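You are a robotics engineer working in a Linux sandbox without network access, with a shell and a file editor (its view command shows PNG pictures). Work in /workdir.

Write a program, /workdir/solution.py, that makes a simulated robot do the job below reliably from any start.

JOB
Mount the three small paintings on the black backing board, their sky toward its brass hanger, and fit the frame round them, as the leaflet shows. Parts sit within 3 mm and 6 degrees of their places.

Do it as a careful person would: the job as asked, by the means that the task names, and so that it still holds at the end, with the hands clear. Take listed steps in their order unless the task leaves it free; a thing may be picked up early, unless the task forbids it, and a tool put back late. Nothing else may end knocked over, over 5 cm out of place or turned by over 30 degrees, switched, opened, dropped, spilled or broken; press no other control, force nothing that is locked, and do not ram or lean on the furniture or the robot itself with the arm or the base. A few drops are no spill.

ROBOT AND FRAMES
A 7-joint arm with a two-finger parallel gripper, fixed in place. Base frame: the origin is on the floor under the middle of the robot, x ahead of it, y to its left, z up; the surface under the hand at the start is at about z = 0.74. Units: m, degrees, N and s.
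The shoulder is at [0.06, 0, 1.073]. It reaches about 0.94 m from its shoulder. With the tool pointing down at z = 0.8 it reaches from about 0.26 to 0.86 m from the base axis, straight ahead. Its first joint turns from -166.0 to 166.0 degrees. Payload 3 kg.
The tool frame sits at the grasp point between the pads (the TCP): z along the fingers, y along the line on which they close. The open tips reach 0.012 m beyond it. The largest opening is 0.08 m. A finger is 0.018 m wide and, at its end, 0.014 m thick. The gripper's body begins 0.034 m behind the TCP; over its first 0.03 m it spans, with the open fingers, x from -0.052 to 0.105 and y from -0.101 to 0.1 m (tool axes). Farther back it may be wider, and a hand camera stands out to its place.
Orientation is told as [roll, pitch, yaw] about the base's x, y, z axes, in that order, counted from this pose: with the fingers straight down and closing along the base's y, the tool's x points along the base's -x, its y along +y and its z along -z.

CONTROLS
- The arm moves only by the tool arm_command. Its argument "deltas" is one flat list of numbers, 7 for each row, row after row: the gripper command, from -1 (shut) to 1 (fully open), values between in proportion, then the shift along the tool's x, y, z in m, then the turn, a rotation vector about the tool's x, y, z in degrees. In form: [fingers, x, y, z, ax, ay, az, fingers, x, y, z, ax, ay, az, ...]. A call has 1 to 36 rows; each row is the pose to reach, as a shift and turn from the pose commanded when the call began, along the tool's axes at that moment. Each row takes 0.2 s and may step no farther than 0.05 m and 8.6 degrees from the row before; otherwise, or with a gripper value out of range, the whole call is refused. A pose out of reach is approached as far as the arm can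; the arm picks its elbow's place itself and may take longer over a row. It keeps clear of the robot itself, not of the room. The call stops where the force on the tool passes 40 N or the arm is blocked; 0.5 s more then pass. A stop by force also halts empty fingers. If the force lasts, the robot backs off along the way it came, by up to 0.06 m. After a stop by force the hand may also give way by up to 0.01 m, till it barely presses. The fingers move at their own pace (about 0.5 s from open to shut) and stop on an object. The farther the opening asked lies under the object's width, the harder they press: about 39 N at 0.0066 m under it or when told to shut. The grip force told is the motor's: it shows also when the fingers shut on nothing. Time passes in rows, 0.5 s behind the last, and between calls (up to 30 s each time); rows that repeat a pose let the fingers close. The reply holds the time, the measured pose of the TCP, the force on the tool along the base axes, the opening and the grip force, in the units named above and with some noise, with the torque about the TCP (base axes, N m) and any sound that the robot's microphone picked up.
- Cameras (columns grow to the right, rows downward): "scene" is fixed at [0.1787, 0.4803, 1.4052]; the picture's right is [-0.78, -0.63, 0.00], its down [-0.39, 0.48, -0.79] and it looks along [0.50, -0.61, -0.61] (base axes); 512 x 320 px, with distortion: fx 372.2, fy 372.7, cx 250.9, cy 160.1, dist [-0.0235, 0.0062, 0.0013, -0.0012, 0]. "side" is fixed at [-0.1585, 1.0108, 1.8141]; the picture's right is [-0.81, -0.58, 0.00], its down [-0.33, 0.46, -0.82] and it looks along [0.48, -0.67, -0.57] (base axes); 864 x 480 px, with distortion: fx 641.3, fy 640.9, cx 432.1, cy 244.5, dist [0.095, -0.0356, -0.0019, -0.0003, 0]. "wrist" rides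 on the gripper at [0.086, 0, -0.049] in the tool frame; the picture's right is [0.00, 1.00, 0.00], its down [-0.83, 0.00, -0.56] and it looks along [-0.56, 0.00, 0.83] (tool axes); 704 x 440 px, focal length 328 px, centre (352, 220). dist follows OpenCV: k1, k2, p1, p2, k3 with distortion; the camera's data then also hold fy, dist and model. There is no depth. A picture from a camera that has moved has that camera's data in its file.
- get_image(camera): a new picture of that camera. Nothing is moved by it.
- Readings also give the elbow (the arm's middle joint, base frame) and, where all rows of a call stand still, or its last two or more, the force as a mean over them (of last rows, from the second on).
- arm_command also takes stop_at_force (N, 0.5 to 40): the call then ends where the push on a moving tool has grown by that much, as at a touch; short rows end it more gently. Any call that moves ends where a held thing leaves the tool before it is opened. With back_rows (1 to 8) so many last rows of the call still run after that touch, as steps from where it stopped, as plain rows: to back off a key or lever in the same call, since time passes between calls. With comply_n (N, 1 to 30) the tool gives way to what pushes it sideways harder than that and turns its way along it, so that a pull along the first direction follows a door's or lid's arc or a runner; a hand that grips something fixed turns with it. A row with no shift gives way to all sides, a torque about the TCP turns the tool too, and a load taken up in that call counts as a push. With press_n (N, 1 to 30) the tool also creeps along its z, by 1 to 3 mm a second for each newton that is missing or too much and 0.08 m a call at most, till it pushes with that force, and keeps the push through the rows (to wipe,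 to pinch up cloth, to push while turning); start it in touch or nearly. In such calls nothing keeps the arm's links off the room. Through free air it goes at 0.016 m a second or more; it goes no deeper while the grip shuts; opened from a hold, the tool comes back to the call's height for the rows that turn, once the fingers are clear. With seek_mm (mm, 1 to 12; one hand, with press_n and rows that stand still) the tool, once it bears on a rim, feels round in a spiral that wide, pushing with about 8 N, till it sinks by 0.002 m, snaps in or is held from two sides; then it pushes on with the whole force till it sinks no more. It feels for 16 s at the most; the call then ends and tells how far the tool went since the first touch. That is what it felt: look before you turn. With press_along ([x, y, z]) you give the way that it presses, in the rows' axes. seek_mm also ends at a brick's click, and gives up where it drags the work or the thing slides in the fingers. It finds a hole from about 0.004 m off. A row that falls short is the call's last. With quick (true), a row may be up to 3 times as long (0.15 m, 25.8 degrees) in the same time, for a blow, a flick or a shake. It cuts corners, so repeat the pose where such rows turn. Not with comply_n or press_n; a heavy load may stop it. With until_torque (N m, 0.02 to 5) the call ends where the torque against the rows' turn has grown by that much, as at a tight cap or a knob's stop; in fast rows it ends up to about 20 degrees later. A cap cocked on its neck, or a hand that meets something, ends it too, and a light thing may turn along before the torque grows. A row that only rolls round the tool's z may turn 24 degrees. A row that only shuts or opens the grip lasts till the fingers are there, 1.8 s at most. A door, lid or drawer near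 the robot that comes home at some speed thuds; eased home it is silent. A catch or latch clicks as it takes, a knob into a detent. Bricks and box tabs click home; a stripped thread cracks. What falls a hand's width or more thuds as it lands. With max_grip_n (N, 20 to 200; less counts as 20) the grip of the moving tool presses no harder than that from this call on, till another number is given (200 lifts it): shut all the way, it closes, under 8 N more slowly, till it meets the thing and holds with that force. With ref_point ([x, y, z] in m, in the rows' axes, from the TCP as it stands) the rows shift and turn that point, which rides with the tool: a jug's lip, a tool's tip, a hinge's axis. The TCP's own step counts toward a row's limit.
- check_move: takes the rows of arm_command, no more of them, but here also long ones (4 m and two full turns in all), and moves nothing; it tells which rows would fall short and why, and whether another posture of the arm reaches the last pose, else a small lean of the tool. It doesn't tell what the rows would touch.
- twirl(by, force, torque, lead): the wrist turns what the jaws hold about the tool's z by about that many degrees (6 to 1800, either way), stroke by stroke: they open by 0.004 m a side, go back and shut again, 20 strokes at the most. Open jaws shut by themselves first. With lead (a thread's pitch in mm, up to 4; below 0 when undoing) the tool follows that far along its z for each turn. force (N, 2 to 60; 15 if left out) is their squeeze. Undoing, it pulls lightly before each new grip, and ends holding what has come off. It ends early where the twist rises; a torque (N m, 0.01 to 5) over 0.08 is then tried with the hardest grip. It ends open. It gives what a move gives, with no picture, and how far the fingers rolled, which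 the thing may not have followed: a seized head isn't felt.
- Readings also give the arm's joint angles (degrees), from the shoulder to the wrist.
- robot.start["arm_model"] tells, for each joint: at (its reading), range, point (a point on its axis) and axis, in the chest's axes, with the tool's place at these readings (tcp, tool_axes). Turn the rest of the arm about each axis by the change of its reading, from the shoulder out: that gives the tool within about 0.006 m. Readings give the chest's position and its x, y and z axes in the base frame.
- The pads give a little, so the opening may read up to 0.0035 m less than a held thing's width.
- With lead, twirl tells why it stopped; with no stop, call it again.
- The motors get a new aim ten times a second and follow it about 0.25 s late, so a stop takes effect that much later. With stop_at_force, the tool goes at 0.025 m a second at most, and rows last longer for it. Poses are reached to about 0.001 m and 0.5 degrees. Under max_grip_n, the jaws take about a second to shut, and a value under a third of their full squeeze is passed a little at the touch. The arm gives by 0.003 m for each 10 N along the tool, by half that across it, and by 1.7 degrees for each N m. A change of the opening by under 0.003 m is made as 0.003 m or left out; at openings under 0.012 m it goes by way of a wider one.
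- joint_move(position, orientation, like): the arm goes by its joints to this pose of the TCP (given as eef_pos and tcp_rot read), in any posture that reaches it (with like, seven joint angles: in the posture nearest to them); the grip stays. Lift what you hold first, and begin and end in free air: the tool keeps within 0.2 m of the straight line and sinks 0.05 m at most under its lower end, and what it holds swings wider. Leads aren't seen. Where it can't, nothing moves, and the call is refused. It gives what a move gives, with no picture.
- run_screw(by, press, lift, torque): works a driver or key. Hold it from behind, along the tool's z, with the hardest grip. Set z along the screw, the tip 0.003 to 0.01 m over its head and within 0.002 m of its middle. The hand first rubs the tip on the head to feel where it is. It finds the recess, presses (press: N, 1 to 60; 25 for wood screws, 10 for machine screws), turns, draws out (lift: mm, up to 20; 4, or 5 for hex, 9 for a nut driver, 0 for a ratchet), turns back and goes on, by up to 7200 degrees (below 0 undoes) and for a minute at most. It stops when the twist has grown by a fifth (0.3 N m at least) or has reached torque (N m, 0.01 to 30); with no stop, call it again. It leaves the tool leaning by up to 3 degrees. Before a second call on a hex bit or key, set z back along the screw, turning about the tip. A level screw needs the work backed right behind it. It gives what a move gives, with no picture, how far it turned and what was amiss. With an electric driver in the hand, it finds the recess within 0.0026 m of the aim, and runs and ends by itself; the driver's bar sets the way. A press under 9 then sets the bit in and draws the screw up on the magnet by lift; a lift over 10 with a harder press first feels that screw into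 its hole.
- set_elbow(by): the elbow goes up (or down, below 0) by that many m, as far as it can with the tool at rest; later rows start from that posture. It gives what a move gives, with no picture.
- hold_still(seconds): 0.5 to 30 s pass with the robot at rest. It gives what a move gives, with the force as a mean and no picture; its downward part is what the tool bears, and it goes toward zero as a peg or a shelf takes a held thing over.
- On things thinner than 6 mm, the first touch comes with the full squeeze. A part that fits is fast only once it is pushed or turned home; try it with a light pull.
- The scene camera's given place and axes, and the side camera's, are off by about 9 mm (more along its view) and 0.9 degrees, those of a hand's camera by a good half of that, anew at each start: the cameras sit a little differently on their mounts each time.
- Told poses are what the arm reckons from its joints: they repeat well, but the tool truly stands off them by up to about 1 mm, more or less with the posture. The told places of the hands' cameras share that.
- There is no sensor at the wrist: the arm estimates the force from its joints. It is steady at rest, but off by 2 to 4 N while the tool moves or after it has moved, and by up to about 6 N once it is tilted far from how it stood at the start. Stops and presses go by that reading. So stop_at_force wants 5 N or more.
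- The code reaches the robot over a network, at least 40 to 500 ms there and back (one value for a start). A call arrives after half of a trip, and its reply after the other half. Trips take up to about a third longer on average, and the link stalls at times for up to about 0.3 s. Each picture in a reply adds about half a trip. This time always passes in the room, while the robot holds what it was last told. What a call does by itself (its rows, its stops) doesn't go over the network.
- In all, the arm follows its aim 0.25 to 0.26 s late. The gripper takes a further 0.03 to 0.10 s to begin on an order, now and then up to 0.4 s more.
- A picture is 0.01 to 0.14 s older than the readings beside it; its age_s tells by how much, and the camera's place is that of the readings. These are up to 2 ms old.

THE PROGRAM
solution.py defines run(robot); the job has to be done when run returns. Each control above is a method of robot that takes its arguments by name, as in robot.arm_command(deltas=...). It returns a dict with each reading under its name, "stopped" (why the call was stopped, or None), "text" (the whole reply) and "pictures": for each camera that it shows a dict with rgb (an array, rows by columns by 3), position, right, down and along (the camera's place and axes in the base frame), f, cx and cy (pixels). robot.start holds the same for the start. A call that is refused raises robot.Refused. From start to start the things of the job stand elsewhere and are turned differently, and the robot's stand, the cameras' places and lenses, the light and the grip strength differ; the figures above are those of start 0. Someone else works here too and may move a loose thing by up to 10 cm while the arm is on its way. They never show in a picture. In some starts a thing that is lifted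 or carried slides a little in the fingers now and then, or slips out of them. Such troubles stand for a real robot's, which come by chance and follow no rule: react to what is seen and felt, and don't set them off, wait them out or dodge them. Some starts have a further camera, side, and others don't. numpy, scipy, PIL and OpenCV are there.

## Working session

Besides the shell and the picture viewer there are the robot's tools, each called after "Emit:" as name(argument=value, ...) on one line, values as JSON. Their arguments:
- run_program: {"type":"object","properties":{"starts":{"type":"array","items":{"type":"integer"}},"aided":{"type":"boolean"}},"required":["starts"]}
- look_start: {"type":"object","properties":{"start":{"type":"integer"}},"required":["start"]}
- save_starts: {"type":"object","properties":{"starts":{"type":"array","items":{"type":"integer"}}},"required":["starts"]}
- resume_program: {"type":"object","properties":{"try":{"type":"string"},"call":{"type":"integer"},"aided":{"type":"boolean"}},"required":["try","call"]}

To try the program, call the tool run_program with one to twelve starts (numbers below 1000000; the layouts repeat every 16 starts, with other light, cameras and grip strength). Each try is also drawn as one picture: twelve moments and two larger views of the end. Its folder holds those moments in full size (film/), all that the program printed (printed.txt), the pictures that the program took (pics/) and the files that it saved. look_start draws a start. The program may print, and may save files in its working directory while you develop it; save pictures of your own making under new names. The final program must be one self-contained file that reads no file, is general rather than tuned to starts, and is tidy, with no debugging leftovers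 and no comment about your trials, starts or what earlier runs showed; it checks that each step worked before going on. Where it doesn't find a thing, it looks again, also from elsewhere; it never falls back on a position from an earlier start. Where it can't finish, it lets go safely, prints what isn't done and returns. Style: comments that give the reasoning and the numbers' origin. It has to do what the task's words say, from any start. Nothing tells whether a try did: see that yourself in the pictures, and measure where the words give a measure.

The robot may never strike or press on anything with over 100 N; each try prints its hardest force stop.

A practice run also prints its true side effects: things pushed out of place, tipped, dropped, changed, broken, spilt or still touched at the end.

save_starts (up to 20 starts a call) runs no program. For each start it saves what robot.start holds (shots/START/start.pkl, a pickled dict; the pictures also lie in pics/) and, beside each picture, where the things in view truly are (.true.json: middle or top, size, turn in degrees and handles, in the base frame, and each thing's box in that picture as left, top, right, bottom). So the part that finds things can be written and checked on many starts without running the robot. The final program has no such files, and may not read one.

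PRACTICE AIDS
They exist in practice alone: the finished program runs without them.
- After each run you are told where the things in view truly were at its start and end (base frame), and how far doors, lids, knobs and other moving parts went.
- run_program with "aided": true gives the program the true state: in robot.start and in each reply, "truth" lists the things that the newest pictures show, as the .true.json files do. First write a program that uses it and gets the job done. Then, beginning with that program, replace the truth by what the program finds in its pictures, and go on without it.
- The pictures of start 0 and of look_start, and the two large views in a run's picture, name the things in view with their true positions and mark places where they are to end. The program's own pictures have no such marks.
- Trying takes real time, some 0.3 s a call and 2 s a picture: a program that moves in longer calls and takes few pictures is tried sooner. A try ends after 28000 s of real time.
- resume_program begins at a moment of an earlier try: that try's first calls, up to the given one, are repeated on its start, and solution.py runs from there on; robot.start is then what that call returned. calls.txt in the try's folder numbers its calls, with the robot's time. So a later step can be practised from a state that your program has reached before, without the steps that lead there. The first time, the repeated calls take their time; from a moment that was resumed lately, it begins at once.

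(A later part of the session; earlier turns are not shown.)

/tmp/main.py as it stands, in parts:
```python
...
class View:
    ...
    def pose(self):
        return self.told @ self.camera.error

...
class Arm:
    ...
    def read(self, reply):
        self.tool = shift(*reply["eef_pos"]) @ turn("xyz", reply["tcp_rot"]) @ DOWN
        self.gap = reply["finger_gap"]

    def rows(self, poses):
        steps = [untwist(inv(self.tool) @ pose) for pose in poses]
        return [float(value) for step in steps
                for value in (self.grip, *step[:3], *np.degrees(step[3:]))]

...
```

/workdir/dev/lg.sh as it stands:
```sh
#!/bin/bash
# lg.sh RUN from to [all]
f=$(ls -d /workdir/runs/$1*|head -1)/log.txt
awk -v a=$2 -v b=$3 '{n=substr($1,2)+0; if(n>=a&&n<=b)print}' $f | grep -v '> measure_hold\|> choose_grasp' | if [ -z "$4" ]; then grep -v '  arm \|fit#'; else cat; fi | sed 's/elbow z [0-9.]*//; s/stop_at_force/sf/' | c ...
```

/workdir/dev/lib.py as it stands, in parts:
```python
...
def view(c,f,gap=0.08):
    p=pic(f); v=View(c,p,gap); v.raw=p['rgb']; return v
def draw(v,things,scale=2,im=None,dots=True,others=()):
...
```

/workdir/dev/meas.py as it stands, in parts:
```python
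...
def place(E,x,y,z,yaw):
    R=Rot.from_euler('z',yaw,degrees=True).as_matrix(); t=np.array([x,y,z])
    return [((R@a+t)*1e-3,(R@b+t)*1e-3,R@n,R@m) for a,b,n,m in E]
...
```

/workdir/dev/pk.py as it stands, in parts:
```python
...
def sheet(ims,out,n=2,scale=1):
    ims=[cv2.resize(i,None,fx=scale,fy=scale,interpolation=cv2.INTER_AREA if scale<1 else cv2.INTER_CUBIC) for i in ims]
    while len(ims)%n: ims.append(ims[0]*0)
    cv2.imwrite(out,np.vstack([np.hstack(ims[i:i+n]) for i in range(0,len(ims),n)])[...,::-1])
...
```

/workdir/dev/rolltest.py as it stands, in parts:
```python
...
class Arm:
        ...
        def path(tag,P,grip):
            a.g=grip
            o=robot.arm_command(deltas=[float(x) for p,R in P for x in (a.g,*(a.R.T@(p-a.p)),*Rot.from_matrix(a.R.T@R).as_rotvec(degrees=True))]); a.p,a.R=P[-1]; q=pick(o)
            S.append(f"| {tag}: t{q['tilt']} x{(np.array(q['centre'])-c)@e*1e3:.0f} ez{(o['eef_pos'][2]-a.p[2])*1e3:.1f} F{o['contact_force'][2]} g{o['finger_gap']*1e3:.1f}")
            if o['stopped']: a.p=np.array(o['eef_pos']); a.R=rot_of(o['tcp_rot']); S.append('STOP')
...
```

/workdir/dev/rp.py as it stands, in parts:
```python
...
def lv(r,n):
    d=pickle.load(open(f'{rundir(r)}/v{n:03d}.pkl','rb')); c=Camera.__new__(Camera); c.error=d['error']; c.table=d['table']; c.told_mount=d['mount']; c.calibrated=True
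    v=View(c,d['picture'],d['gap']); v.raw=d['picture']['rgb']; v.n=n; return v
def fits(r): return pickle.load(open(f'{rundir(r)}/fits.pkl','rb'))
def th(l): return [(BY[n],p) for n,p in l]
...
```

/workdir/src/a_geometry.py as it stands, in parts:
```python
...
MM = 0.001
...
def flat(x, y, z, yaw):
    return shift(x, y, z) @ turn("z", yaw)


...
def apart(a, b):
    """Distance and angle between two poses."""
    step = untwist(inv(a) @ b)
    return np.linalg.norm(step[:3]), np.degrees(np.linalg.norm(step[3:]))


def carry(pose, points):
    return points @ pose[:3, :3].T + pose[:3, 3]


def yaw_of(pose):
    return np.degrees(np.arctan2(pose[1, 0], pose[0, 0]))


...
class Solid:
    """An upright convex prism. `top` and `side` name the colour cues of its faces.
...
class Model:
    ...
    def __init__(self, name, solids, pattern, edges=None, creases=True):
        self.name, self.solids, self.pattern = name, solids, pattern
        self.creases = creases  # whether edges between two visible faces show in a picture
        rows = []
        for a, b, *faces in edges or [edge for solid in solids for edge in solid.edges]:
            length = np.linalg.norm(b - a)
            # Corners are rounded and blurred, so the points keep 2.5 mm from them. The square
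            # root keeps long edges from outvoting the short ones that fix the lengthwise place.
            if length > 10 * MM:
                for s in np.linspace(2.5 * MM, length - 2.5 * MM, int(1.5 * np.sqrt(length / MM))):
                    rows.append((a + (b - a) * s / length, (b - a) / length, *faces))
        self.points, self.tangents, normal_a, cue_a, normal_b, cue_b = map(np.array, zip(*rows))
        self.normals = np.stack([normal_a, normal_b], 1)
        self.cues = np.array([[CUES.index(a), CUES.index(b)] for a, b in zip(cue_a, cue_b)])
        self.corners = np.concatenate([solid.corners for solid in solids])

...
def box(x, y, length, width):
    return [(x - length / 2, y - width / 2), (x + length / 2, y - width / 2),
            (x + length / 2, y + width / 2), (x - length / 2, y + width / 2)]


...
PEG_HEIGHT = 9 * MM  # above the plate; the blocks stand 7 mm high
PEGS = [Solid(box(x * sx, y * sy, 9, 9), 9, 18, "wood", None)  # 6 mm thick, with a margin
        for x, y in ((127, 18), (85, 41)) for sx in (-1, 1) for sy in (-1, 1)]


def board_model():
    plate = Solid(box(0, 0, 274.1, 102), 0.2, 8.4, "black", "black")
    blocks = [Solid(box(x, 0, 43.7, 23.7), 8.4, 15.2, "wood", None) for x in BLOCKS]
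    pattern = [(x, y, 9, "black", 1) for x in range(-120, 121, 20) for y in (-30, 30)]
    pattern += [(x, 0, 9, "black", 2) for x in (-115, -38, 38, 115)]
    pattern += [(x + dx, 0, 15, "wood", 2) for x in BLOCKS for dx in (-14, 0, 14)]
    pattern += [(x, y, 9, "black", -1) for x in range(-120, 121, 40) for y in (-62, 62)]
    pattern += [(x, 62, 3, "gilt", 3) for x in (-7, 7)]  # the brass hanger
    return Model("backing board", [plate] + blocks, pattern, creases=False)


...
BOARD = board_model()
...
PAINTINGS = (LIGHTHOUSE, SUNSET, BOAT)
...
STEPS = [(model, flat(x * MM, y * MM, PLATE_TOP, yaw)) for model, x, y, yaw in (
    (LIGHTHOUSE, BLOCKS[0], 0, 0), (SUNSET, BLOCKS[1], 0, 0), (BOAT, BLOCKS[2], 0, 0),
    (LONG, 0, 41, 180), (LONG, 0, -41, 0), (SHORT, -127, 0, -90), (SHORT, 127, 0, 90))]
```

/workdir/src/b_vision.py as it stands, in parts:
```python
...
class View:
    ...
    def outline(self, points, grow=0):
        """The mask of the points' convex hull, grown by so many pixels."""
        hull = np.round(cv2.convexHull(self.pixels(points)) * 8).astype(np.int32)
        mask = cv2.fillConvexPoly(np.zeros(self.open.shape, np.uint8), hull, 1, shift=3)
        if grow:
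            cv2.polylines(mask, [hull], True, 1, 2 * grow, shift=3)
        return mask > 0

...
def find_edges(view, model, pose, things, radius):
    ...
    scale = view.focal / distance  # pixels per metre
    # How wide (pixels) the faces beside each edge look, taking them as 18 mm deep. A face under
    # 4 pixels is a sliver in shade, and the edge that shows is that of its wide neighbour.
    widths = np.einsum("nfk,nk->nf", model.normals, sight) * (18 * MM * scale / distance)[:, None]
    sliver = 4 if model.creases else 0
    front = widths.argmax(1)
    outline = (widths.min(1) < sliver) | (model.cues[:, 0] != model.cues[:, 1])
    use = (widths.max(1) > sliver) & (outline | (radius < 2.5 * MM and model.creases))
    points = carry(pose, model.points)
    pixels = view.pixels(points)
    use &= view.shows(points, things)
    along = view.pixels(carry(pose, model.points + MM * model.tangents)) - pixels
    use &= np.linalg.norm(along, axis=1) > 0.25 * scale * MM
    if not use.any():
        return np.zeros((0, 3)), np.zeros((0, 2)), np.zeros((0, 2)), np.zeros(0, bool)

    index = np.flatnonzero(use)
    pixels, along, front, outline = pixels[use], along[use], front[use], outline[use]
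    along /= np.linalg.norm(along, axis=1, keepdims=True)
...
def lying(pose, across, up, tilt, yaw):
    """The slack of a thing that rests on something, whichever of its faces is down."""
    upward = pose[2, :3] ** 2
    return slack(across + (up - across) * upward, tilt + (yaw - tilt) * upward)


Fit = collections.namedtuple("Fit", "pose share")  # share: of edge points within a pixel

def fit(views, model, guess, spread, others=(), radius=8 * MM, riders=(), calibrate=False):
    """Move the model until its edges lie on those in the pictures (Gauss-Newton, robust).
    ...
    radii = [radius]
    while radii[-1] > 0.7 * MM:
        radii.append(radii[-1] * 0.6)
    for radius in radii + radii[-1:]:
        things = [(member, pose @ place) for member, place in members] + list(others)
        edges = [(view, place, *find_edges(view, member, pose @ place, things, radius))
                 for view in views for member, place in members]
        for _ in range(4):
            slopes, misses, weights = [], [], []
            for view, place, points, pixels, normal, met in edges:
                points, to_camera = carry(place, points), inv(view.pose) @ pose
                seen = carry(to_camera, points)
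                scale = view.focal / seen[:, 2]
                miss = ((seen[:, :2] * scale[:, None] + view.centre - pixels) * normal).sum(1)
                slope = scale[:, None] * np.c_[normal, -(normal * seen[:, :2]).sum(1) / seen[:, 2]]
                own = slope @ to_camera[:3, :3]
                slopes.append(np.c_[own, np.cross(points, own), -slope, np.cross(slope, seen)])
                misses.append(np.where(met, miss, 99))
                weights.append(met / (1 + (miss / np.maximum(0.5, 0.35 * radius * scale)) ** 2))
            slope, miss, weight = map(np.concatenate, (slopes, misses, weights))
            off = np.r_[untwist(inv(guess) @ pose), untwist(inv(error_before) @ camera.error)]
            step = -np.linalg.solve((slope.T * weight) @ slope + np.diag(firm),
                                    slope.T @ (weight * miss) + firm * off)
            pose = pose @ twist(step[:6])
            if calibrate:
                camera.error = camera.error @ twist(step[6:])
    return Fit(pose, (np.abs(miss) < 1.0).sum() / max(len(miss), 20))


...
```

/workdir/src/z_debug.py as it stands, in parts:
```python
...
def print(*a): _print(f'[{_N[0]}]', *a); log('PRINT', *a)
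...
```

Emit:
run_program(starts=[33])

```text
start 33: the program ran to its end; ended at 56 s after 47 calls; force stops 0; side effects: none; picture: runs/016_start33/film.png
truly, at the start (base frame, m): backing board middle [0.601, -0.144, 0.749], turned -90.0 degrees; lighthouse painting middle [0.588, -0.428, 0.754], turned -120.0 degrees; sunset painting middle [0.725, 0.195, 0.754], turned -96.0 degrees; sailing boat painting middle [0.522, 0.234, 0.754], turned 153.0 degrees; long frame moulding middle [0.497, 0.064, 0.759], turned 168.0 degrees; long frame moulding middle [0.635, -0.345, 0.759], turned 0.0 degrees; short frame moulding middle [0.69, -0.455, 0.759], turned 0.0 degrees; short frame moulding middle [0.485, 0.16, 0.759], turned -1.0 degrees; moulding parts board middle [0.64, -0.41, 0.749], turned -90.0 degrees
truly, at the end (base frame, m): backing board middle [0.601, -0.144, 0.749], turned -90.0 degrees; lighthouse painting middle [0.588, -0.428, 0.754], turned -120.0 degrees; sunset painting middle [0.725, 0.195, 0.754], turned -96.0 degrees; sailing boat painting middle [0.522, 0.234, 0.754], turned 153.0 degrees; long frame moulding middle [0.497, 0.064, 0.759], turned 168.0 degrees; long frame moulding middle [0.635, -0.345, 0.759], turned 0.0 degrees; short frame moulding middle [0.69, -0.455, 0.759], turned 0.0 degrees; short frame moulding middle [0.485, 0.16, 0.759], turned -1.0 degrees; moulding parts board middle [0.64, -0.41, 0.749], turned -90.0 degrees; triptych leaflet middle [0.9, -0.141, 0.873], turned -93.0 degrees; painting parts board middle [0.64, 0.15, 0.749], turned -90.0 degrees
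2] [0.1 0.1 0. ] [18.7, 26.1, -32.5, 124.5, 23.9, 35.7, -120.9]
x+.3     [-0.2  0.   0.2] [0.1 0.1 0. ] [18.7, 26.1, -32.5, 124.5, 23.9, 35.7, -120.9]
x-.3     [0.1 0.  0.2] [0.1 0.1 0. ] [18.7, 26.1, -32.5, 124.5, 23.9, 35.7, -120.9]
x-.3     [0.4 0.  0.2] [0.1 0.1 0. ] [18.7, 26.0, -32.5, 124.5, 23.9, 35.7, -120.9]
x-.3     [0.7 0.  0.2] [0.1 0.1 0. ] [18.7, 26.0, -32.5, 124.5, 23.9, 35.7, -120.9]
x-.3     [ 0.6 -0.2  0.2] [0.1 0.1 0. ] [18.7, 26.0, -32.5, 124.6, 23.9, 35.6, -120.9]
x-.3     [ 0.8 -0.1  0.1] [0.1 0.1 0. ] [18.7, 26.0, -32.5, 124.6, 23.9, 35.6, -120.9]
yaw      [ 0.8 -0.1  0.1] [0.1 0.1 0.2] [18.7, 26.0, -32.5, 124.6, 23.9, 35.6, -120.9]
yaw      [ 0.8 -0.1  0.1] [0.1 0.1 0.3] [18.7, 26.0, -32.5, 124.6, 23.9, 35.6, -120.9]
yaw      [ 0.9 -0.1  0.1] [ 0.1  0.1 -0. ] [18.7, 26.0, -32.5, 124.6, 23.9, 35.6, -120.4]
yaw      [ 0.9 -0.1  0.1] [0.1 0.1 0.1] [18.7, 26.0, -32.5, 124.6, 23.9, 35.6, -120.4]
yaw      [ 0.9 -0.1  0.1] [0.1 0.1 0.3] [18.7, 26.0, -32.5, 124.6, 23.9, 35.6, -120.4]
-yaw     [ 0.9 -0.1  0.1] [0.1 0.1 0.1] [18.7, 26.0, -32.5, 124.6, 23.9, 35.6, -120.4]
-yaw     [ 0.9 -0.1  0.1] [ 0.1  0.1 -0. ] [18.7, 26.0, -32.5, 124.6, 23.9, 35.6, -120.4]
-yaw     [ 0.9 -0.1  0.1] [ 0.1  0.1 -0.2] [18.7, 26.0, -32.5, 124.6, 23.9, 35.6, -120.4]
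-yaw     [ 0.9 -0.1  0.2] [0.  0.1 0.1] [18.6, 26.0, -32.4, 124.6, 23.9, 35.6, -120.9]
-yaw     [ 0.9 -0.1  0.1] [0.1 0.1 0. ] [18.6, 26.0, -32.4, 124.6, 23.9, 35.6, -120.9]
z-3      [ 0.2 -0.3 -0.3] [0.1 0.2 0. ] [18.4, 26.4, -32.1, 124.6, 24.2, 35.2, -121.1]
z-3      [ 0.2 -0.4  0.3] [0.1 0.1 0. ] [18.2, 26.7, -31.8, 124.6, 24.4, 35.0, -121.3]
z-3      [ 0.  -0.3  0. ] [0.  0.1 0. ] [17.9, 27.1, -31.5, 124.5, 24.8, 34.6, -121.5]
z-3      [ 0.1 -0.1  0.4] [0.  0.1 0. ] [17.7, 27.4, -31.2, 124.5, 25.0, 34.4, -121.7]
z-3      [ 0.3 -0.2  0.1] [0.  0.1 0. ] [17.4, 27.8, -30.9, 124.4, 25.4, 34.0, -121.9]
z-3      [ 0.2 -0.3  0.3] [0.  0.1 0. ] [17.2, 28.2, -30.6, 124.3, 25.6, 33.8, -122.1]
z+3      [ 0.2 -0.3 -0.2] [0.  0.1 0. ] [17.3, 27.8, -30.8, 124.4, 25.3, 34.0, -121.9]
z+3      [ 0.3 -0.3  0.6] [0.1 0.1 0. ] [17.5, 27.3, -31.1, 124.5, 24.9, 34.4, -121.6]
z+3      [ 0.1 -0.3 -0.1] [0.1 0.1 0. ] [17.7, 27.0, -31.3, 124.5, 24.6, 34.6, -121.4]
z-10     [ 0.3 -0.3 -0.5] [0.  0.2 0. ] [16.8, 28.4, -30.1, 124.2, 25.7, 33.6, -122.1]
z-10     [-0.4 -0.1 -0. ] [0.  0.2 0. ] [15.9, 29.6, -29.1, 124.1, 26.6, 32.5, -122.8]
z-10     [ 0.  -0.5  0.5] [0.1 0.1 0. ] [16.5, 31.3, -29.4, 123.6, 28.9, 31.9, -124.4]
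```

```bash
cd /workdir && head -22 runs/016_start33/printed.txt | cut -c1-120; dev/lg.sh 015_start35 60 95 all | grep -v 'fit#' | cut -c1-140
```

```text
arrive   [ 0.2 -0.5  0.1] [-0.   0.2  0.1] [18.7, 26.0, -32.6, 124.6, 23.9, 35.6, -121.1]
still    [-0.1 -0.5  0.1] [0.1 0.1 0. ] [18.8, 26.0, -32.6, 124.7, 24.0, 35.6, -121.0]
still    [-0.1 -0.5  0.1] [0.1 0.1 0. ] [18.8, 26.0, -32.6, 124.7, 24.0, 35.6, -121.0]
y+.3     [-0.1 -0.8  0.1] [0.1 0.1 0. ] [18.8, 26.0, -32.6, 124.7, 24.0, 35.6, -121.0]
y+.3     [-0.3  0.1  0.3] [0.  0.1 0. ] [18.9, 25.9, -32.6, 124.8, 23.9, 35.5, -120.9]
y+.3     [-0.3 -0.3  0.3] [0.1 0.1 0. ] [18.9, 25.9, -32.6, 124.8, 23.9, 35.5, -120.9]
y+.3     [ 0.5 -0.4  0.2] [0.  0.1 0. ] [18.8, 26.0, -32.5, 124.6, 23.9, 35.6, -120.8]
y+.3     [ 0.5 -0.7  0.2] [0.1 0.1 0. ] [18.8, 26.0, -32.5, 124.6, 23.9, 35.6, -120.8]
y+.3     [ 0.  -0.1  0.3] [0.1 0.1 0. ] [19.0, 25.9, -32.5, 124.8, 23.9, 35.5, -120.7]
y-.3     [0.  0.2 0.2] [0.1 0.1 0. ] [18.9, 25.9, -32.5, 124.8, 23.9, 35.5, -120.7]
y-.3     [ 0.5 -0.2  0.2] [0.1 0.1 0. ] [18.8, 26.0, -32.5, 124.6, 23.9, 35.6, -120.8]
y-.3     [0.4 0.1 0.2] [0.1 0.1 0. ] [18.8, 26.0, -32.5, 124.6, 23.9, 35.6, -120.8]
y-.3     [-0.3 -0.2  0.2] [0.1 0.1 0. ] [18.8, 25.9, -32.5, 124.8, 23.9, 35.5, -120.9]
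y-.3     [-0.2  0.2  0.2] [0.1 0.1 0. ] [18.8, 25.9, -32.5, 124.8, 23.9, 35.5, -120.9]
y-.3     [ 0.  -0.4  0.3] [0.1 0.1 0. ] [18.7, 26.0, -32.5, 124.6, 23.9, 35.6, -121.0]
x+.3     [-0.3 -0.4  0.3] [0.1 0.1 0. ] [18.7, 26.0, -32.5, 124.6, 23.9, 35.6, -120.9]
x+.3     [0.7 0.  0.2] [0.1 0.1 0. ] [18.7, 26.1, -32.5, 124.5, 23.9, 35.7, -120.9]
x+.3     [0.4 0.  0.2] [0.1 0.1 0. ] [18.7, 26.0, -32.5, 124.5, 23.9, 35.7, -120.9]
x+.3     [0.1 0.  0.2] [0.1 0.1 0. ] [18.7, 26.1, -32.5, 124.5, 23.9, 35.7, -120.9]
x+.3     [-0.2  0.   0.2] [0.1 0.1 0. ] [18.7, 26.1, -32.5, 124.5, 23.9, 35.7, -120.9]
x-.3     [0.1 0.  0.2] [0.1 0.1 0. ] [18.7, 26.1, -32.5, 124.5, 23.9, 35.7, -120.9]
x-.3     [0.4 0.  0.2] [0.1 0.1 0. ] [18.7, 26.0, -32.5, 124.5, 23.9, 35.7, -120.9]
[60 t110] < measure_hold [19.7  0.3 15.4] [  -7.5    0.5 -179.5]
[60 t110] > mount 1
[61 t114]   arm 20  [0.6998, -0.1, 0.8055] [0.1, -4.8, 89.9] F [-0.4, 1.7, -0.2] gap 0.0497   
[62 t114] < measure_hold [20.1  0.2 15.8] [  -9.2    0.6 -179.4]
[63 t116]   arm 3  [0.6999, -0.1, 0.8076] [0.1, -4.8, 89.9] F [0.3, 1.2, -0.3] gap 0.0497   
[63 t116] > seek_board
[64 t122]   arm 24  [0.5375, -0.0009, 1.192] [0.1, 16.0, 0.3] F [1.1, -0.6, -1.3] gap 0.0497   
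[66 t128]   arm 24  [0.7006, -0.1004, 0.8069] [-0.5, -5.9, 89.8] F [0.4, 0.7, -0.2] gap 0.0497   
[67 t128] < measure_hold [20.9  0.3 15.4] [ -14.     0.3 -179.2]
[68 t129]   arm 3  [0.7006, -0.1004, 0.8086] [-0.5, -5.9, 89.8] F [-0.1, -0.4, -0.9] gap 0.0497   
[68 t129] > seek_board
[69 t135]   arm 24  [0.5384, 0.0, 1.1925] [-0.2, 15.9, 0.5] F [1.0, 0.0, -0.1] gap 0.0497   
[71 t141]   arm 24  [0.6985, -0.1012, 0.8052] [-0.2, -8.8, 89.7] F [1.2, -0.1, -0.5] gap 0.0497   
[72 t141] < measure_hold [28.8  0.3 17.6] [  16.2    0.4 -179. ]
[73 t143]   arm 3  [0.6984, -0.1011, 0.808] [-0.2, -8.8, 89.7] F [0.1, 0.2, -0.2] gap 0.0497   
[73 t143] > seek_board
[74 t149]   arm 24  [0.5389, -0.0016, 1.1934] [0.1, 16.0, -0.1] F [0.0, 0.2, 0.6] gap 0.0497   
[76 t155]   arm 24  [0.7006, -0.1074, 0.8071] [-0.2, 10.0, 90.3] F [-0.2, 0.1, 0.0] gap 0.0497   
[77 t155] < measure_hold [37.9  0.3 21.3] [  14.9   -0.2 -179.2]
[78 t157]   arm 4  [0.7, -0.1183, 0.7848] [0.1, 9.3, 89.8] F [1.1, -1.0, 2.7] gap 0.0498   
[79 t157] < measure_hold [37.4  0.3 24.8] [  21.4    0.  -178.5]
[80 t159]   arm 4  [0.7001, -0.1158, 0.7861] [0.0, 14.1, 90.1] F [-0.7, -1.5, 3.1] gap 0.0498   
[81 t159] < measure_hold [37.3  0.3 25.5] [  22.9   -0.  -178.4]
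[82 t160]   arm 3  [0.7007, -0.1148, 0.7855] [0.0, 14.6, 90.1] F [-0.9, -2.6, 2.7] gap 0.0498   
[83 t162]   arm 3  [0.7008, -0.1145, 0.7854] [0.0, 14.6, 90.1] F [-0.6, -2.3, 2.4] gap 0.0498   
[84 t164]   arm 9 {'sf': 8} [0.7016, -0.115, 0.7739] [-0.1, 14.6, 90.0] F [2.0, -0.5, 2.1] gap 0.0498   
[85 t165]   arm 2  [0.7016, -0.1148, 0.7729] [0.2, 15.0, 90.1] F [2.9, 0.4, -0.4] gap 0.0578   
[86 t167]   arm 4  [0.7015, -0.1148, 0.8225] [0.2, 14.9, 90.1] F [0.3, -1.0, -0.3] gap 0.0578   
[87 t168]   arm 2  [0.7015, -0.1148, 0.8224] [0.2, 15.0, 90.1] F [0.3, -1.0, -0.2] gap 0.0798   
[87 t168] > inspect 1
[88 t173]   arm 20  [0.6467, -0.016, 0.9141] [0.2, 0.1, -1.8] F [-0.2, 0.2, -0.7] gap 0.0798   
[90 t175]   arm 7  [0.7098, -0.1399, 0.9221] [0.3, 21.7, -11.9] F [0.4, -1.2, 0.5] gap 0.0798   
[91 t175] < inspect 0:[-0.5  0.2  0.1] [-0.1  0.4 -0. ]
[91 t175] PRINT Setback: the sunset painting does not sit in its place.
[92 t176]   arm 2  [0.7098, -0.1396, 0.9224] [0.3, 21.6, -11.9] F [0.4, -1.2, 0.6] gap 0.0798   
[92 t176] > inspect 1
[93 t178]   arm 7  [0.647, -0.0114, 0.9136] [-0.3, 0.3, -1.1] F [0.6, 0.0, -0.9] gap 0.0798   
[95 t181]   arm 7  [0.7107, -0.1355, 0.9214] [0.1, 21.9, -11.6] F [-1.9, 0.0, 0.4] gap 0.0798   
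```

```bash
cd /workdir
for r in 33 34 35 36; do grep -o 'elbow z [0-9.]*' runs/015_start$r/log.txt | sort -k3 -n | head -3 | tr '\n' ' '; echo; done; grep '  arm' runs/015_start33/log.txt | awk '{for(i=1;i<=NF;i++) if($i=="elbow" && $(i+2)<1.1) print}' | cut -c1-150 | head -8;  dev/lg.sh 015_start33 385 418 all | grep -v 'fit#' | cut -c1-150; dev/lg.sh 015_start33 880 884 all | grep -v 'fit#' | cut -c1-250
```

```text
elbow z 1.0479 elbow z 1.0481 elbow z 1.0481 
elbow z 1.169 elbow z 1.1788 elbow z 1.1788 
elbow z 1.0921 elbow z 1.0921 elbow z 1.1001 
elbow z 1.1279 elbow z 1.1279 elbow z 1.1389 
[390 t697]   arm 9 {'stop_at_force': 6} [0.4054, 0.2218, 0.7708] [-1.0, -3.7, 60.6] F [-0.6, 1.2, 0.2] gap 0.0194 stopped in row 9: the force on the t
[391 t698]   arm 2  [0.4054, 0.2218, 0.7708] [-1.0, -3.7, 60.6] F [-1.1, 2.6, 0.4] gap 0.0275  elbow z 1.098 
[438 t778]   arm 3  [0.5911, -0.2166, 0.7871] [0.5, 0.0, -89.8] F [-1.3, 0.1, 1.9] gap 0.0615  elbow z 1.092 
[439 t780]   arm 8 {'stop_at_force': 8} [0.5911, -0.2162, 0.7871] [0.5, 0.0, -89.7] F [-1.2, 0.8, 1.0] gap 0.0615 stopped in row 3: the force on the t
[440 t780]   arm 2  [0.5911, -0.2163, 0.7871] [0.5, 0.0, -89.7] F [-1.1, 0.2, 0.1] gap 0.0656  elbow z 1.092 
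[833 t1569]   arm 11  [0.3794, 0.1575, 0.9511] [-0.1, -2.1, 26.3] F [1.0, 1.4, 0.6] gap 0.0799  elbow z 1.077 
[841 t1578]   arm 3  [0.4037, 0.1925, 0.7904] [0.4, -0.5, 60.1] F [-0.1, 2.4, 0.1] gap 0.032  elbow z 1.099 
[842 t1580]   arm 8 {'stop_at_force': 8} [0.4039, 0.194, 0.77] [0.0, -0.2, 60.0] F [1.0, 1.3, -0.2] gap 0.032  elbow z 1.0921 
[385 t680]   arm 3  [0.5394, 0.0005, 1.1954] [0.0, 16.2, 0.0] F [-0.4, -0.4, 0.6] gap 0.0194   
[385 t680] > set_aside 4
[387 t689]   arm 17  [0.4099, 0.2332, 1.1822] [-2.6, -3.8, 60.2] F [-0.2, 0.3, -1.5] gap 0.0194   
[388 t689] < measure_hold [52.8  1.  30. ] [  -6.4    1.3 -179.5]
[389 t694]   arm 22  [0.4051, 0.2218, 0.7851] [-1.0, -3.9, 60.5] F [-0.6, 0.7, -1.3] gap 0.0194   
[390 t697]   arm 9 {'sf': 6} [0.4054, 0.2218, 0.7708] [-1.0, -3.7, 60.6] F [-0.6, 1.2, 0.2] gap 0.0194 stopped in row 9: the force on the tool changed
[391 t698]   arm 2  [0.4054, 0.2218, 0.7708] [-1.0, -3.7, 60.6] F [-1.1, 2.6, 0.4] gap 0.0275   
[392 t700]   arm 4  [0.4045, 0.2211, 0.8201] [-1.0, -3.7, 60.6] F [-0.6, 0.2, 1.5] gap 0.0275   
[393 t701]   arm 2  [0.4045, 0.2211, 0.82] [-1.0, -3.7, 60.6] F [-0.6, 0.1, 1.6] gap 0.0796   
[393 t701] > inspect 4
[394 t705]   arm 15  [0.5386, -0.0719, 0.914] [0.3, -0.2, -8.2] F [0.3, 0.0, -1.0] gap 0.0796   
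[396 t707]   arm 7  [0.5999, -0.2032, 0.9226] [0.0, 22.1, -20.9] F [-1.1, -0.6, 0.0] gap 0.0796   
[397 t707] < inspect 0:[-1.  -0.4  0.1] [0.1 0.1 0.8]; 1:[-0.9 -1.2  1.1] [-0.1  0.5  0.2]; 3:[ 0.8 -0.6 -0.3] [-0.4 -0.2  0. ]
[397 t707] PRINT Setback: the long moulding does not sit in its place.
[398 t709]   arm 2  [0.6, -0.2028, 0.9225] [0.0, 22.0, -20.8] F [-1.0, -0.6, 0.0] gap 0.0796   
[398 t709] > inspect 2
[399 t711]   arm 7  [0.5362, -0.0727, 0.9133] [-0.2, 0.2, -8.7] F [0.0, 0.3, 0.5] gap 0.0796   
[401 t713]   arm 7  [0.6011, -0.204, 0.9223] [0.0, 21.9, -20.6] F [-0.7, 0.4, -0.1] gap 0.0796   
[402 t713] < inspect 0:[-0.7 -0.9  0.6] [ 0.2 -0.2  0.9]; 1:[-0.8 -0.8  0.9] [0.3 0.3 0.1]; 3:[ 0.8 -0.3  0.2] [-0.2 -0.  -0.1]
[402 t713] > do_step 2
[402 t713] > survey sailing boat painting
[403 t717]   arm 12  [0.5322, -0.358, 1.1449] [0.1, 16.2, -36.9] F [-0.3, 0.2, -0.4] gap 0.0796   
[405 t721]   arm 18  [0.5197, 0.109, 1.1436] [-0.2, 16.1, 13.2] F [0.1, -0.6, 0.1] gap 0.0796   
[406 t721] < survey sailin(591.2,-216.2,748.5) y-90.0 t0.1; long m(433.1,264.1,746.6) y-120.2 t6.7; short (485.8,159.8,747.1) y-0.3 t3.0; short (691.4
[407 t725]   arm 2  [0.5197, 0.1091, 1.1436] [-0.2, 16.1, 13.2] F [0.1, -0.5, 0.1] gap 0.0796   
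[407 t725] > examine sailing boat painting
[408 t729]   arm 17  [0.5355, -0.2434, 0.8895] [0.2, -2.2, -27.1] F [-0.1, -1.2, -0.5] gap 0.0796   
[410 t731]   arm 7  [0.6207, -0.1729, 0.8945] [-0.3, 20.1, -17.6] F [-0.1, 0.5, 1.1] gap 0.0796   
[411 t731] > take 2
[412 t731] < choose_grasp cost 17.5 [ 0.   0.  15.5] [  0.   0. 180.] gap 0.062
[413 t737]   arm 23  [0.5907, -0.2161, 0.8154] [0.1, -0.7, 90.3] F [0.6, -0.6, 1.2] gap 0.0796   
[415 t739]   arm 2  [0.5908, -0.2161, 0.8154] [0.1, -0.7, 90.3] F [0.6, -0.6, 1.2] gap 0.0615   
[416 t740]   arm 3  [0.5893, -0.2164, 0.7872] [-0.1, -0.2, 90.3] F [-1.8, -0.4, -0.3] gap 0.0615   
[417 t741]   arm 8 {'sf': 8} [0.5895, -0.2166, 0.7872] [-0.3, -0.1, 90.3] F [-0.3, -1.0, -0.7] gap 0.0615 stopped in row 3: the force on the tool chan
[417 t741] PRINT Setback: the fingers met something beside the sailing boat painting.
[418 t742]   arm 2  [0.5895, -0.2166, 0.7874] [0.1, 0.1, 89.8] F [-1.1, -0.6, 0.9] gap 0.0656   
[881 t1654]   arm 19  [0.3763, 0.285, 1.1866] [-0.9, 5.0, 59.6] F [0.8, 0.9, -1.0] gap 0.0194   
[882 t1654] < measure_hold [51.3  1.2 29.3] [  -0.7   -1.2 -179.7]
[883 t1658]   arm 23  [0.3752, 0.2847, 0.9635] [0.0, 1.9, 60.1] F [-0.5, 0.2, 1.1] gap 0.0194   ["out of reach, approached as far as the arm can: row 12 (row 12: the arm 
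[883 t1658] PRINT Setback: the arm did not get through (out of reach).
[884 t1659]   arm 36 {'sf': 6} [0.3753, 0.2852, 0.9607] [0.0, 2.0, 60.1] F [0.8, 0.6, 0.9] gap 0.0194   ["out of reach, approached as far as the arm can: row 2 (row 2: th
```

```bash
cd /workdir && grep -h 'reach\|check' runs/015_start3*/log.txt | grep -v PRINT | cut -c1-520 | head; sed -n '875,886p' runs/015_start33/calls.txt | cut -c1-200
```

```text
[883 t1658]   arm 23  [0.3752, 0.2847, 0.9635] [0.0, 1.9, 60.1] F [-0.5, 0.2, 1.1] gap 0.0194  elbow z 1.0479 ["out of reach, approached as far as the arm can: row 12 (row 12: the arm would meet the robot's body; short by 0.006 m and 0.0 degrees)"]
[884 t1659]   arm 36 {'stop_at_force': 6} [0.3753, 0.2852, 0.9607] [0.0, 2.0, 60.1] F [0.8, 0.6, 0.9] gap 0.0194  elbow z 1.0481 ["out of reach, approached as far as the arm can: row 2 (row 2: the arm would meet the robot's body; short by 0.007 m and 0.0 degrees)"]
875 1634.4 s get_image
876 1636.4 s arm_command
877 1642.7 s arm_command
878 1642.8 s get_image
879 1644.9 s arm_command
880 1650.1 s check_move
881 1654.5 s arm_command
882 1654.7 s get_image
883 1657.8 s arm_command
884 1658.9 s arm_command
885 1660.0 s arm_command
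886 1661.4 s arm_command
```

```bash
cd /workdir && python - <<'E'
p='src/a_geometry.py'; s=open(p).read()
old=s[s.index('            length = np.linalg.norm(b - a)\n'):s.index('        self.normals = np.stack([normal_a')]
new='''            length = np.linalg.norm(b - a)
            # Corners are rounded and blurred, so the points keep 2.5 mm from them. The square
            # root keeps long edges from outvoting the short ones that fix the lengthwise place.
            spots = np.linspace(2.5 * MM, length - 2.5 * MM, int(1.5 * np.sqrt(length / MM)))
            for s in spots if length > 10 * MM else [length / 2]:
                rows.append((a + (b - a) * s / length, (b - a) / length, length, *faces))
        self.points, self.tangents, self.spans, normal_a, cue_a, normal_b, cue_b = map(
            np.array, zip(*rows))
'''
s=s.replace(old,new)
s=s.replace('''PEGS = [Solid(box(x * sx, y * sy, 9, 9), 9, 18, "wood", None)  # 6 mm thick, with a margin
        for x, y in ((127, 18), (85, 41)) for sx in (-1, 1) for sy in (-1, 1)]
''','''PEGS = [(x * sx, y * sy) for x, y in ((127, 18), (85, 41)) for sx in (-1, 1) for sy in (-1, 1)]
''')
s=s.replace('''    pattern = [(x, y, 9, "black", 1) for x in range(-120''','''    # A peg is 6 mm thick; its last millimetre is chamfered and hardly shows in the outline.
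    octagon = 3.1 * np.array([(np.cos(a), np.sin(a)) for a in np.arange(8) * np.pi / 4])
    pegs = [Solid(octagon + place, 8.7, 17, "wood", "wood") for place in PEGS]
    pattern = [(x, y, 9, "black", 1) for x in range(-120''')
s=s.replace('[plate] + blocks, pattern','[plate] + blocks + pegs, pattern')
open(p,'w').write(s)
p='src/b_vision.py'; s=open(p).read()
s=s.replace('''    points = carry(pose, model.points)
    pixels = view.pixels(points)
    use &= view.shows''','''    use &= (model.spans * scale > 4) & (model.spans > radius)  # else it can't be told apart
    points = carry(pose, model.points)
    pixels = view.pixels(points)
    use &= view.shows''')
s=s.replace('''Fit = collections.namedtuple("Fit", "pose share")  # share: of edge points within a pixel''','''# `hits` counts the edge points that were met within a pixel or 0.6 mm, `share` is their share.
Fit = collections.namedtuple("Fit", "pose hits share")''')
s=s.replace('''                misses.append(np.where(met, miss, 99))
''','''                misses.append(miss)
                hits.append(met & (np.abs(miss) < np.maximum(1, 0.6 * MM * scale)))
''')
s=s.replace('''            slopes, misses, weights = [], [], []''','''            slopes, misses, hits, weights = [], [], [], []''')
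s=s.replace('''slope, miss, weight = map(np.concatenate, (slopes, misses, weights))''','''slope, miss, hit, weight = map(np.concatenate, (slopes, misses, hits, weights))''')
s=s.replace('''    return Fit(pose, (np.abs(miss) < 1.0).sum() / max(len(miss), 20))''','''    return Fit(pose, hit.sum(), hit.sum() / max(len(hit), 20))''')
open(p,'w').write(s)
E
cat > /tmp/t4.py <<'E'
import sys; sys.path.insert(0,'/workdir/dev')
from rp import *
ims=[]
for r in ('015_start33','015_start34','015_start35','015_start36'):
    F=fits(r); out=[]; last=None
    for k,f in enumerate(F):
        if f['model']=='backing board' and len(f['views'])==1 and f['radius']==5*MM and f['call']<(260 if r[-1]=='3' else 999):
            V=[lv(r,n) for n in f['views']]; g=f['guess']
            rid=th(f['riders']); 
            seats=[(m,min((s for mm,s in STEPS if mm is m),key=lambda s:apart(s,p)[0])) for m,p in rid if m not in PAINTINGS]
            oth=th(f['others'])+[(m,g@p) for m,p in rid if m in PAINTINGS]
            a=fit(V,BOARD,g,f['spread'],oth,5*MM,seats)
            b=fit(V,BOARD,g@flat(.002,-.002,0,.5),f['spread'],oth,5*MM,seats)
            c=fit(V,BOARD,g,lying(g,2,1,.3,1),oth,5*MM,seats)
            name=f['others'][0][0][:5]
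            print(r[-2:],f['views'][0],name,f"{f['share']:.2f} -> {a.share:.2f} {a.hits:3d}",np.round(a.pose[:2,3]*1e3,1),round(yaw_of(a.pose),1),'was',np.round((f['pose']-a.pose)[:2,3]*1e3,1),'alt',np.round((b.pose-a.pose)[:2,3]*1e3,1),f'free {c.share:.2f}',np.round((c.pose-a.pose)[:3,3]*1e3,1)) if (name!=last or a.share<.7) else 0
            if name!=last and r[-1] in '4': ims.append(draw(V[0],[(BOARD,a.pose)]+[(m,a.pose@p) for m,p in seats],1,others=oth))
            last=name
sheet(ims,'/tmp/a.png',2,1.2)
E
python /tmp/t4.py
```

```text
33 58 light 0.69 -> 0.85  60 [ 588.6 -143.2] -89.8 was [-0. -0.] alt [-0. -0.] free 0.83 [-0.  -0.2  0.4]
33 90 sunse 0.68 -> 0.92  73 [ 588.8 -143. ] -89.9 was [0.1 0.1] alt [-0. -0.] free 0.91 [ 0.  -0.   0.3]
33 171 saili 0.80 -> 0.71  35 [ 589.8 -137.7] -89.9 was [ 0.3 -4.3] alt [-0. -0.] free 0.71 [0.  0.1 0.2]
33 203 long  0.71 -> 0.88  60 [ 588.8 -141.9] -89.9 was [-0.1 -0.1] alt [-0. -0.] free 0.87 [0.1 0.  0.1]
34 32 light 0.85 -> 0.86  62 [599.6 -28.5] -89.9 was [-0.  0.] alt [-0. -0.] free 0.84 [-0. -0. -0.]
34 78 sunse 0.89 -> 0.95  72 [599.9 -28.1] -90.0 was [-0. -0.] alt [-0. -0.] free 0.93 [-0.  -0.  -0.1]
34 106 saili 0.88 -> 0.94  77 [600.1 -27.9] -90.0 was [-0.  0.] alt [-0. -0.] free 0.94 [-0.   0.   0.2]
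34 134 long  0.91 -> 0.95  63 [600.4 -28.1] -90.0 was [-0.1  0.2] alt [-0. -0.] free 0.95 [ 0.  0. -0.]
34 200 short 0.71 -> 0.92 100 [601.2 -26.7] -89.9 was [-0.   0.1] alt [ 0. -0.] free 0.92 [ 0.2 -0.1  0.1]
35 32 light 0.78 -> 0.89  72 [699.5 -80.2] -90.1 was [ 0. -0.] alt [-0. -0.] free 0.89 [0.1 0.  0.4]
35 62 sunse 0.59 -> 0.75  80 [699.9 -80.4] -90.1 was [ 0. -0.] alt [-0. -0.] free 0.73 [ 0.  -0.   0.1]
35 172 saili 0.86 -> 0.72  42 [702.6 -68.3] -90.2 was [-0.1 -4.8] alt [-0.  -4.8] free 0.72 [-0.   0.1  0.1]
35 174 saili 0.87 -> 0.68  40 [702.6 -68.1] -90.2 was [-0. -5.] alt [-0.  -5.1] free 0.71 [-0.  -0.2 -0.2]
35 205 long  0.88 -> 0.87  48 [702.3 -72.7] -90.3 was [0.1 0.4] alt [-0.  0.] free 0.89 [-0.   0.  -0.1]
35 290 short 0.76 -> 0.88 107 [701.7 -71. ] -90.5 was [-0.2 -0. ] alt [-0. -0.] free 0.89 [-0.2 -0.1  0.3]
36 32 light 0.80 -> 0.94  88 [ 598.5 -129.6] -90.0 was [ 0.  -0.1] alt [-0. -0.] free 0.94 [ 0.  -0.  -0.1]
36 60 sunse 0.85 -> 0.96  68 [ 598.1 -129.9] -89.8 was [-0.  0.] alt [-0. -0.] free 0.96 [-0. -0.  0.]
36 108 saili 0.89 -> 0.76  37 [ 598.4 -125.3] -89.8 was [ 0.  -4.1] alt [ 0.  -4.1] free 0.71 [-0. -0. -0.]
36 136 long  0.56 -> 0.95  62 [ 598.1 -129.9] -89.9 was [ 0.3 -0.6] alt [-0. -0.] free 0.97 [-0.1  0.  -0.2]
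36 209 short 0.84 -> 0.88 105 [ 598.1 -128.2] -89.4 was [-0.3 -0.4] alt [-0. -0.] free 0.92 [-0.2 -0.1  0.3]
```

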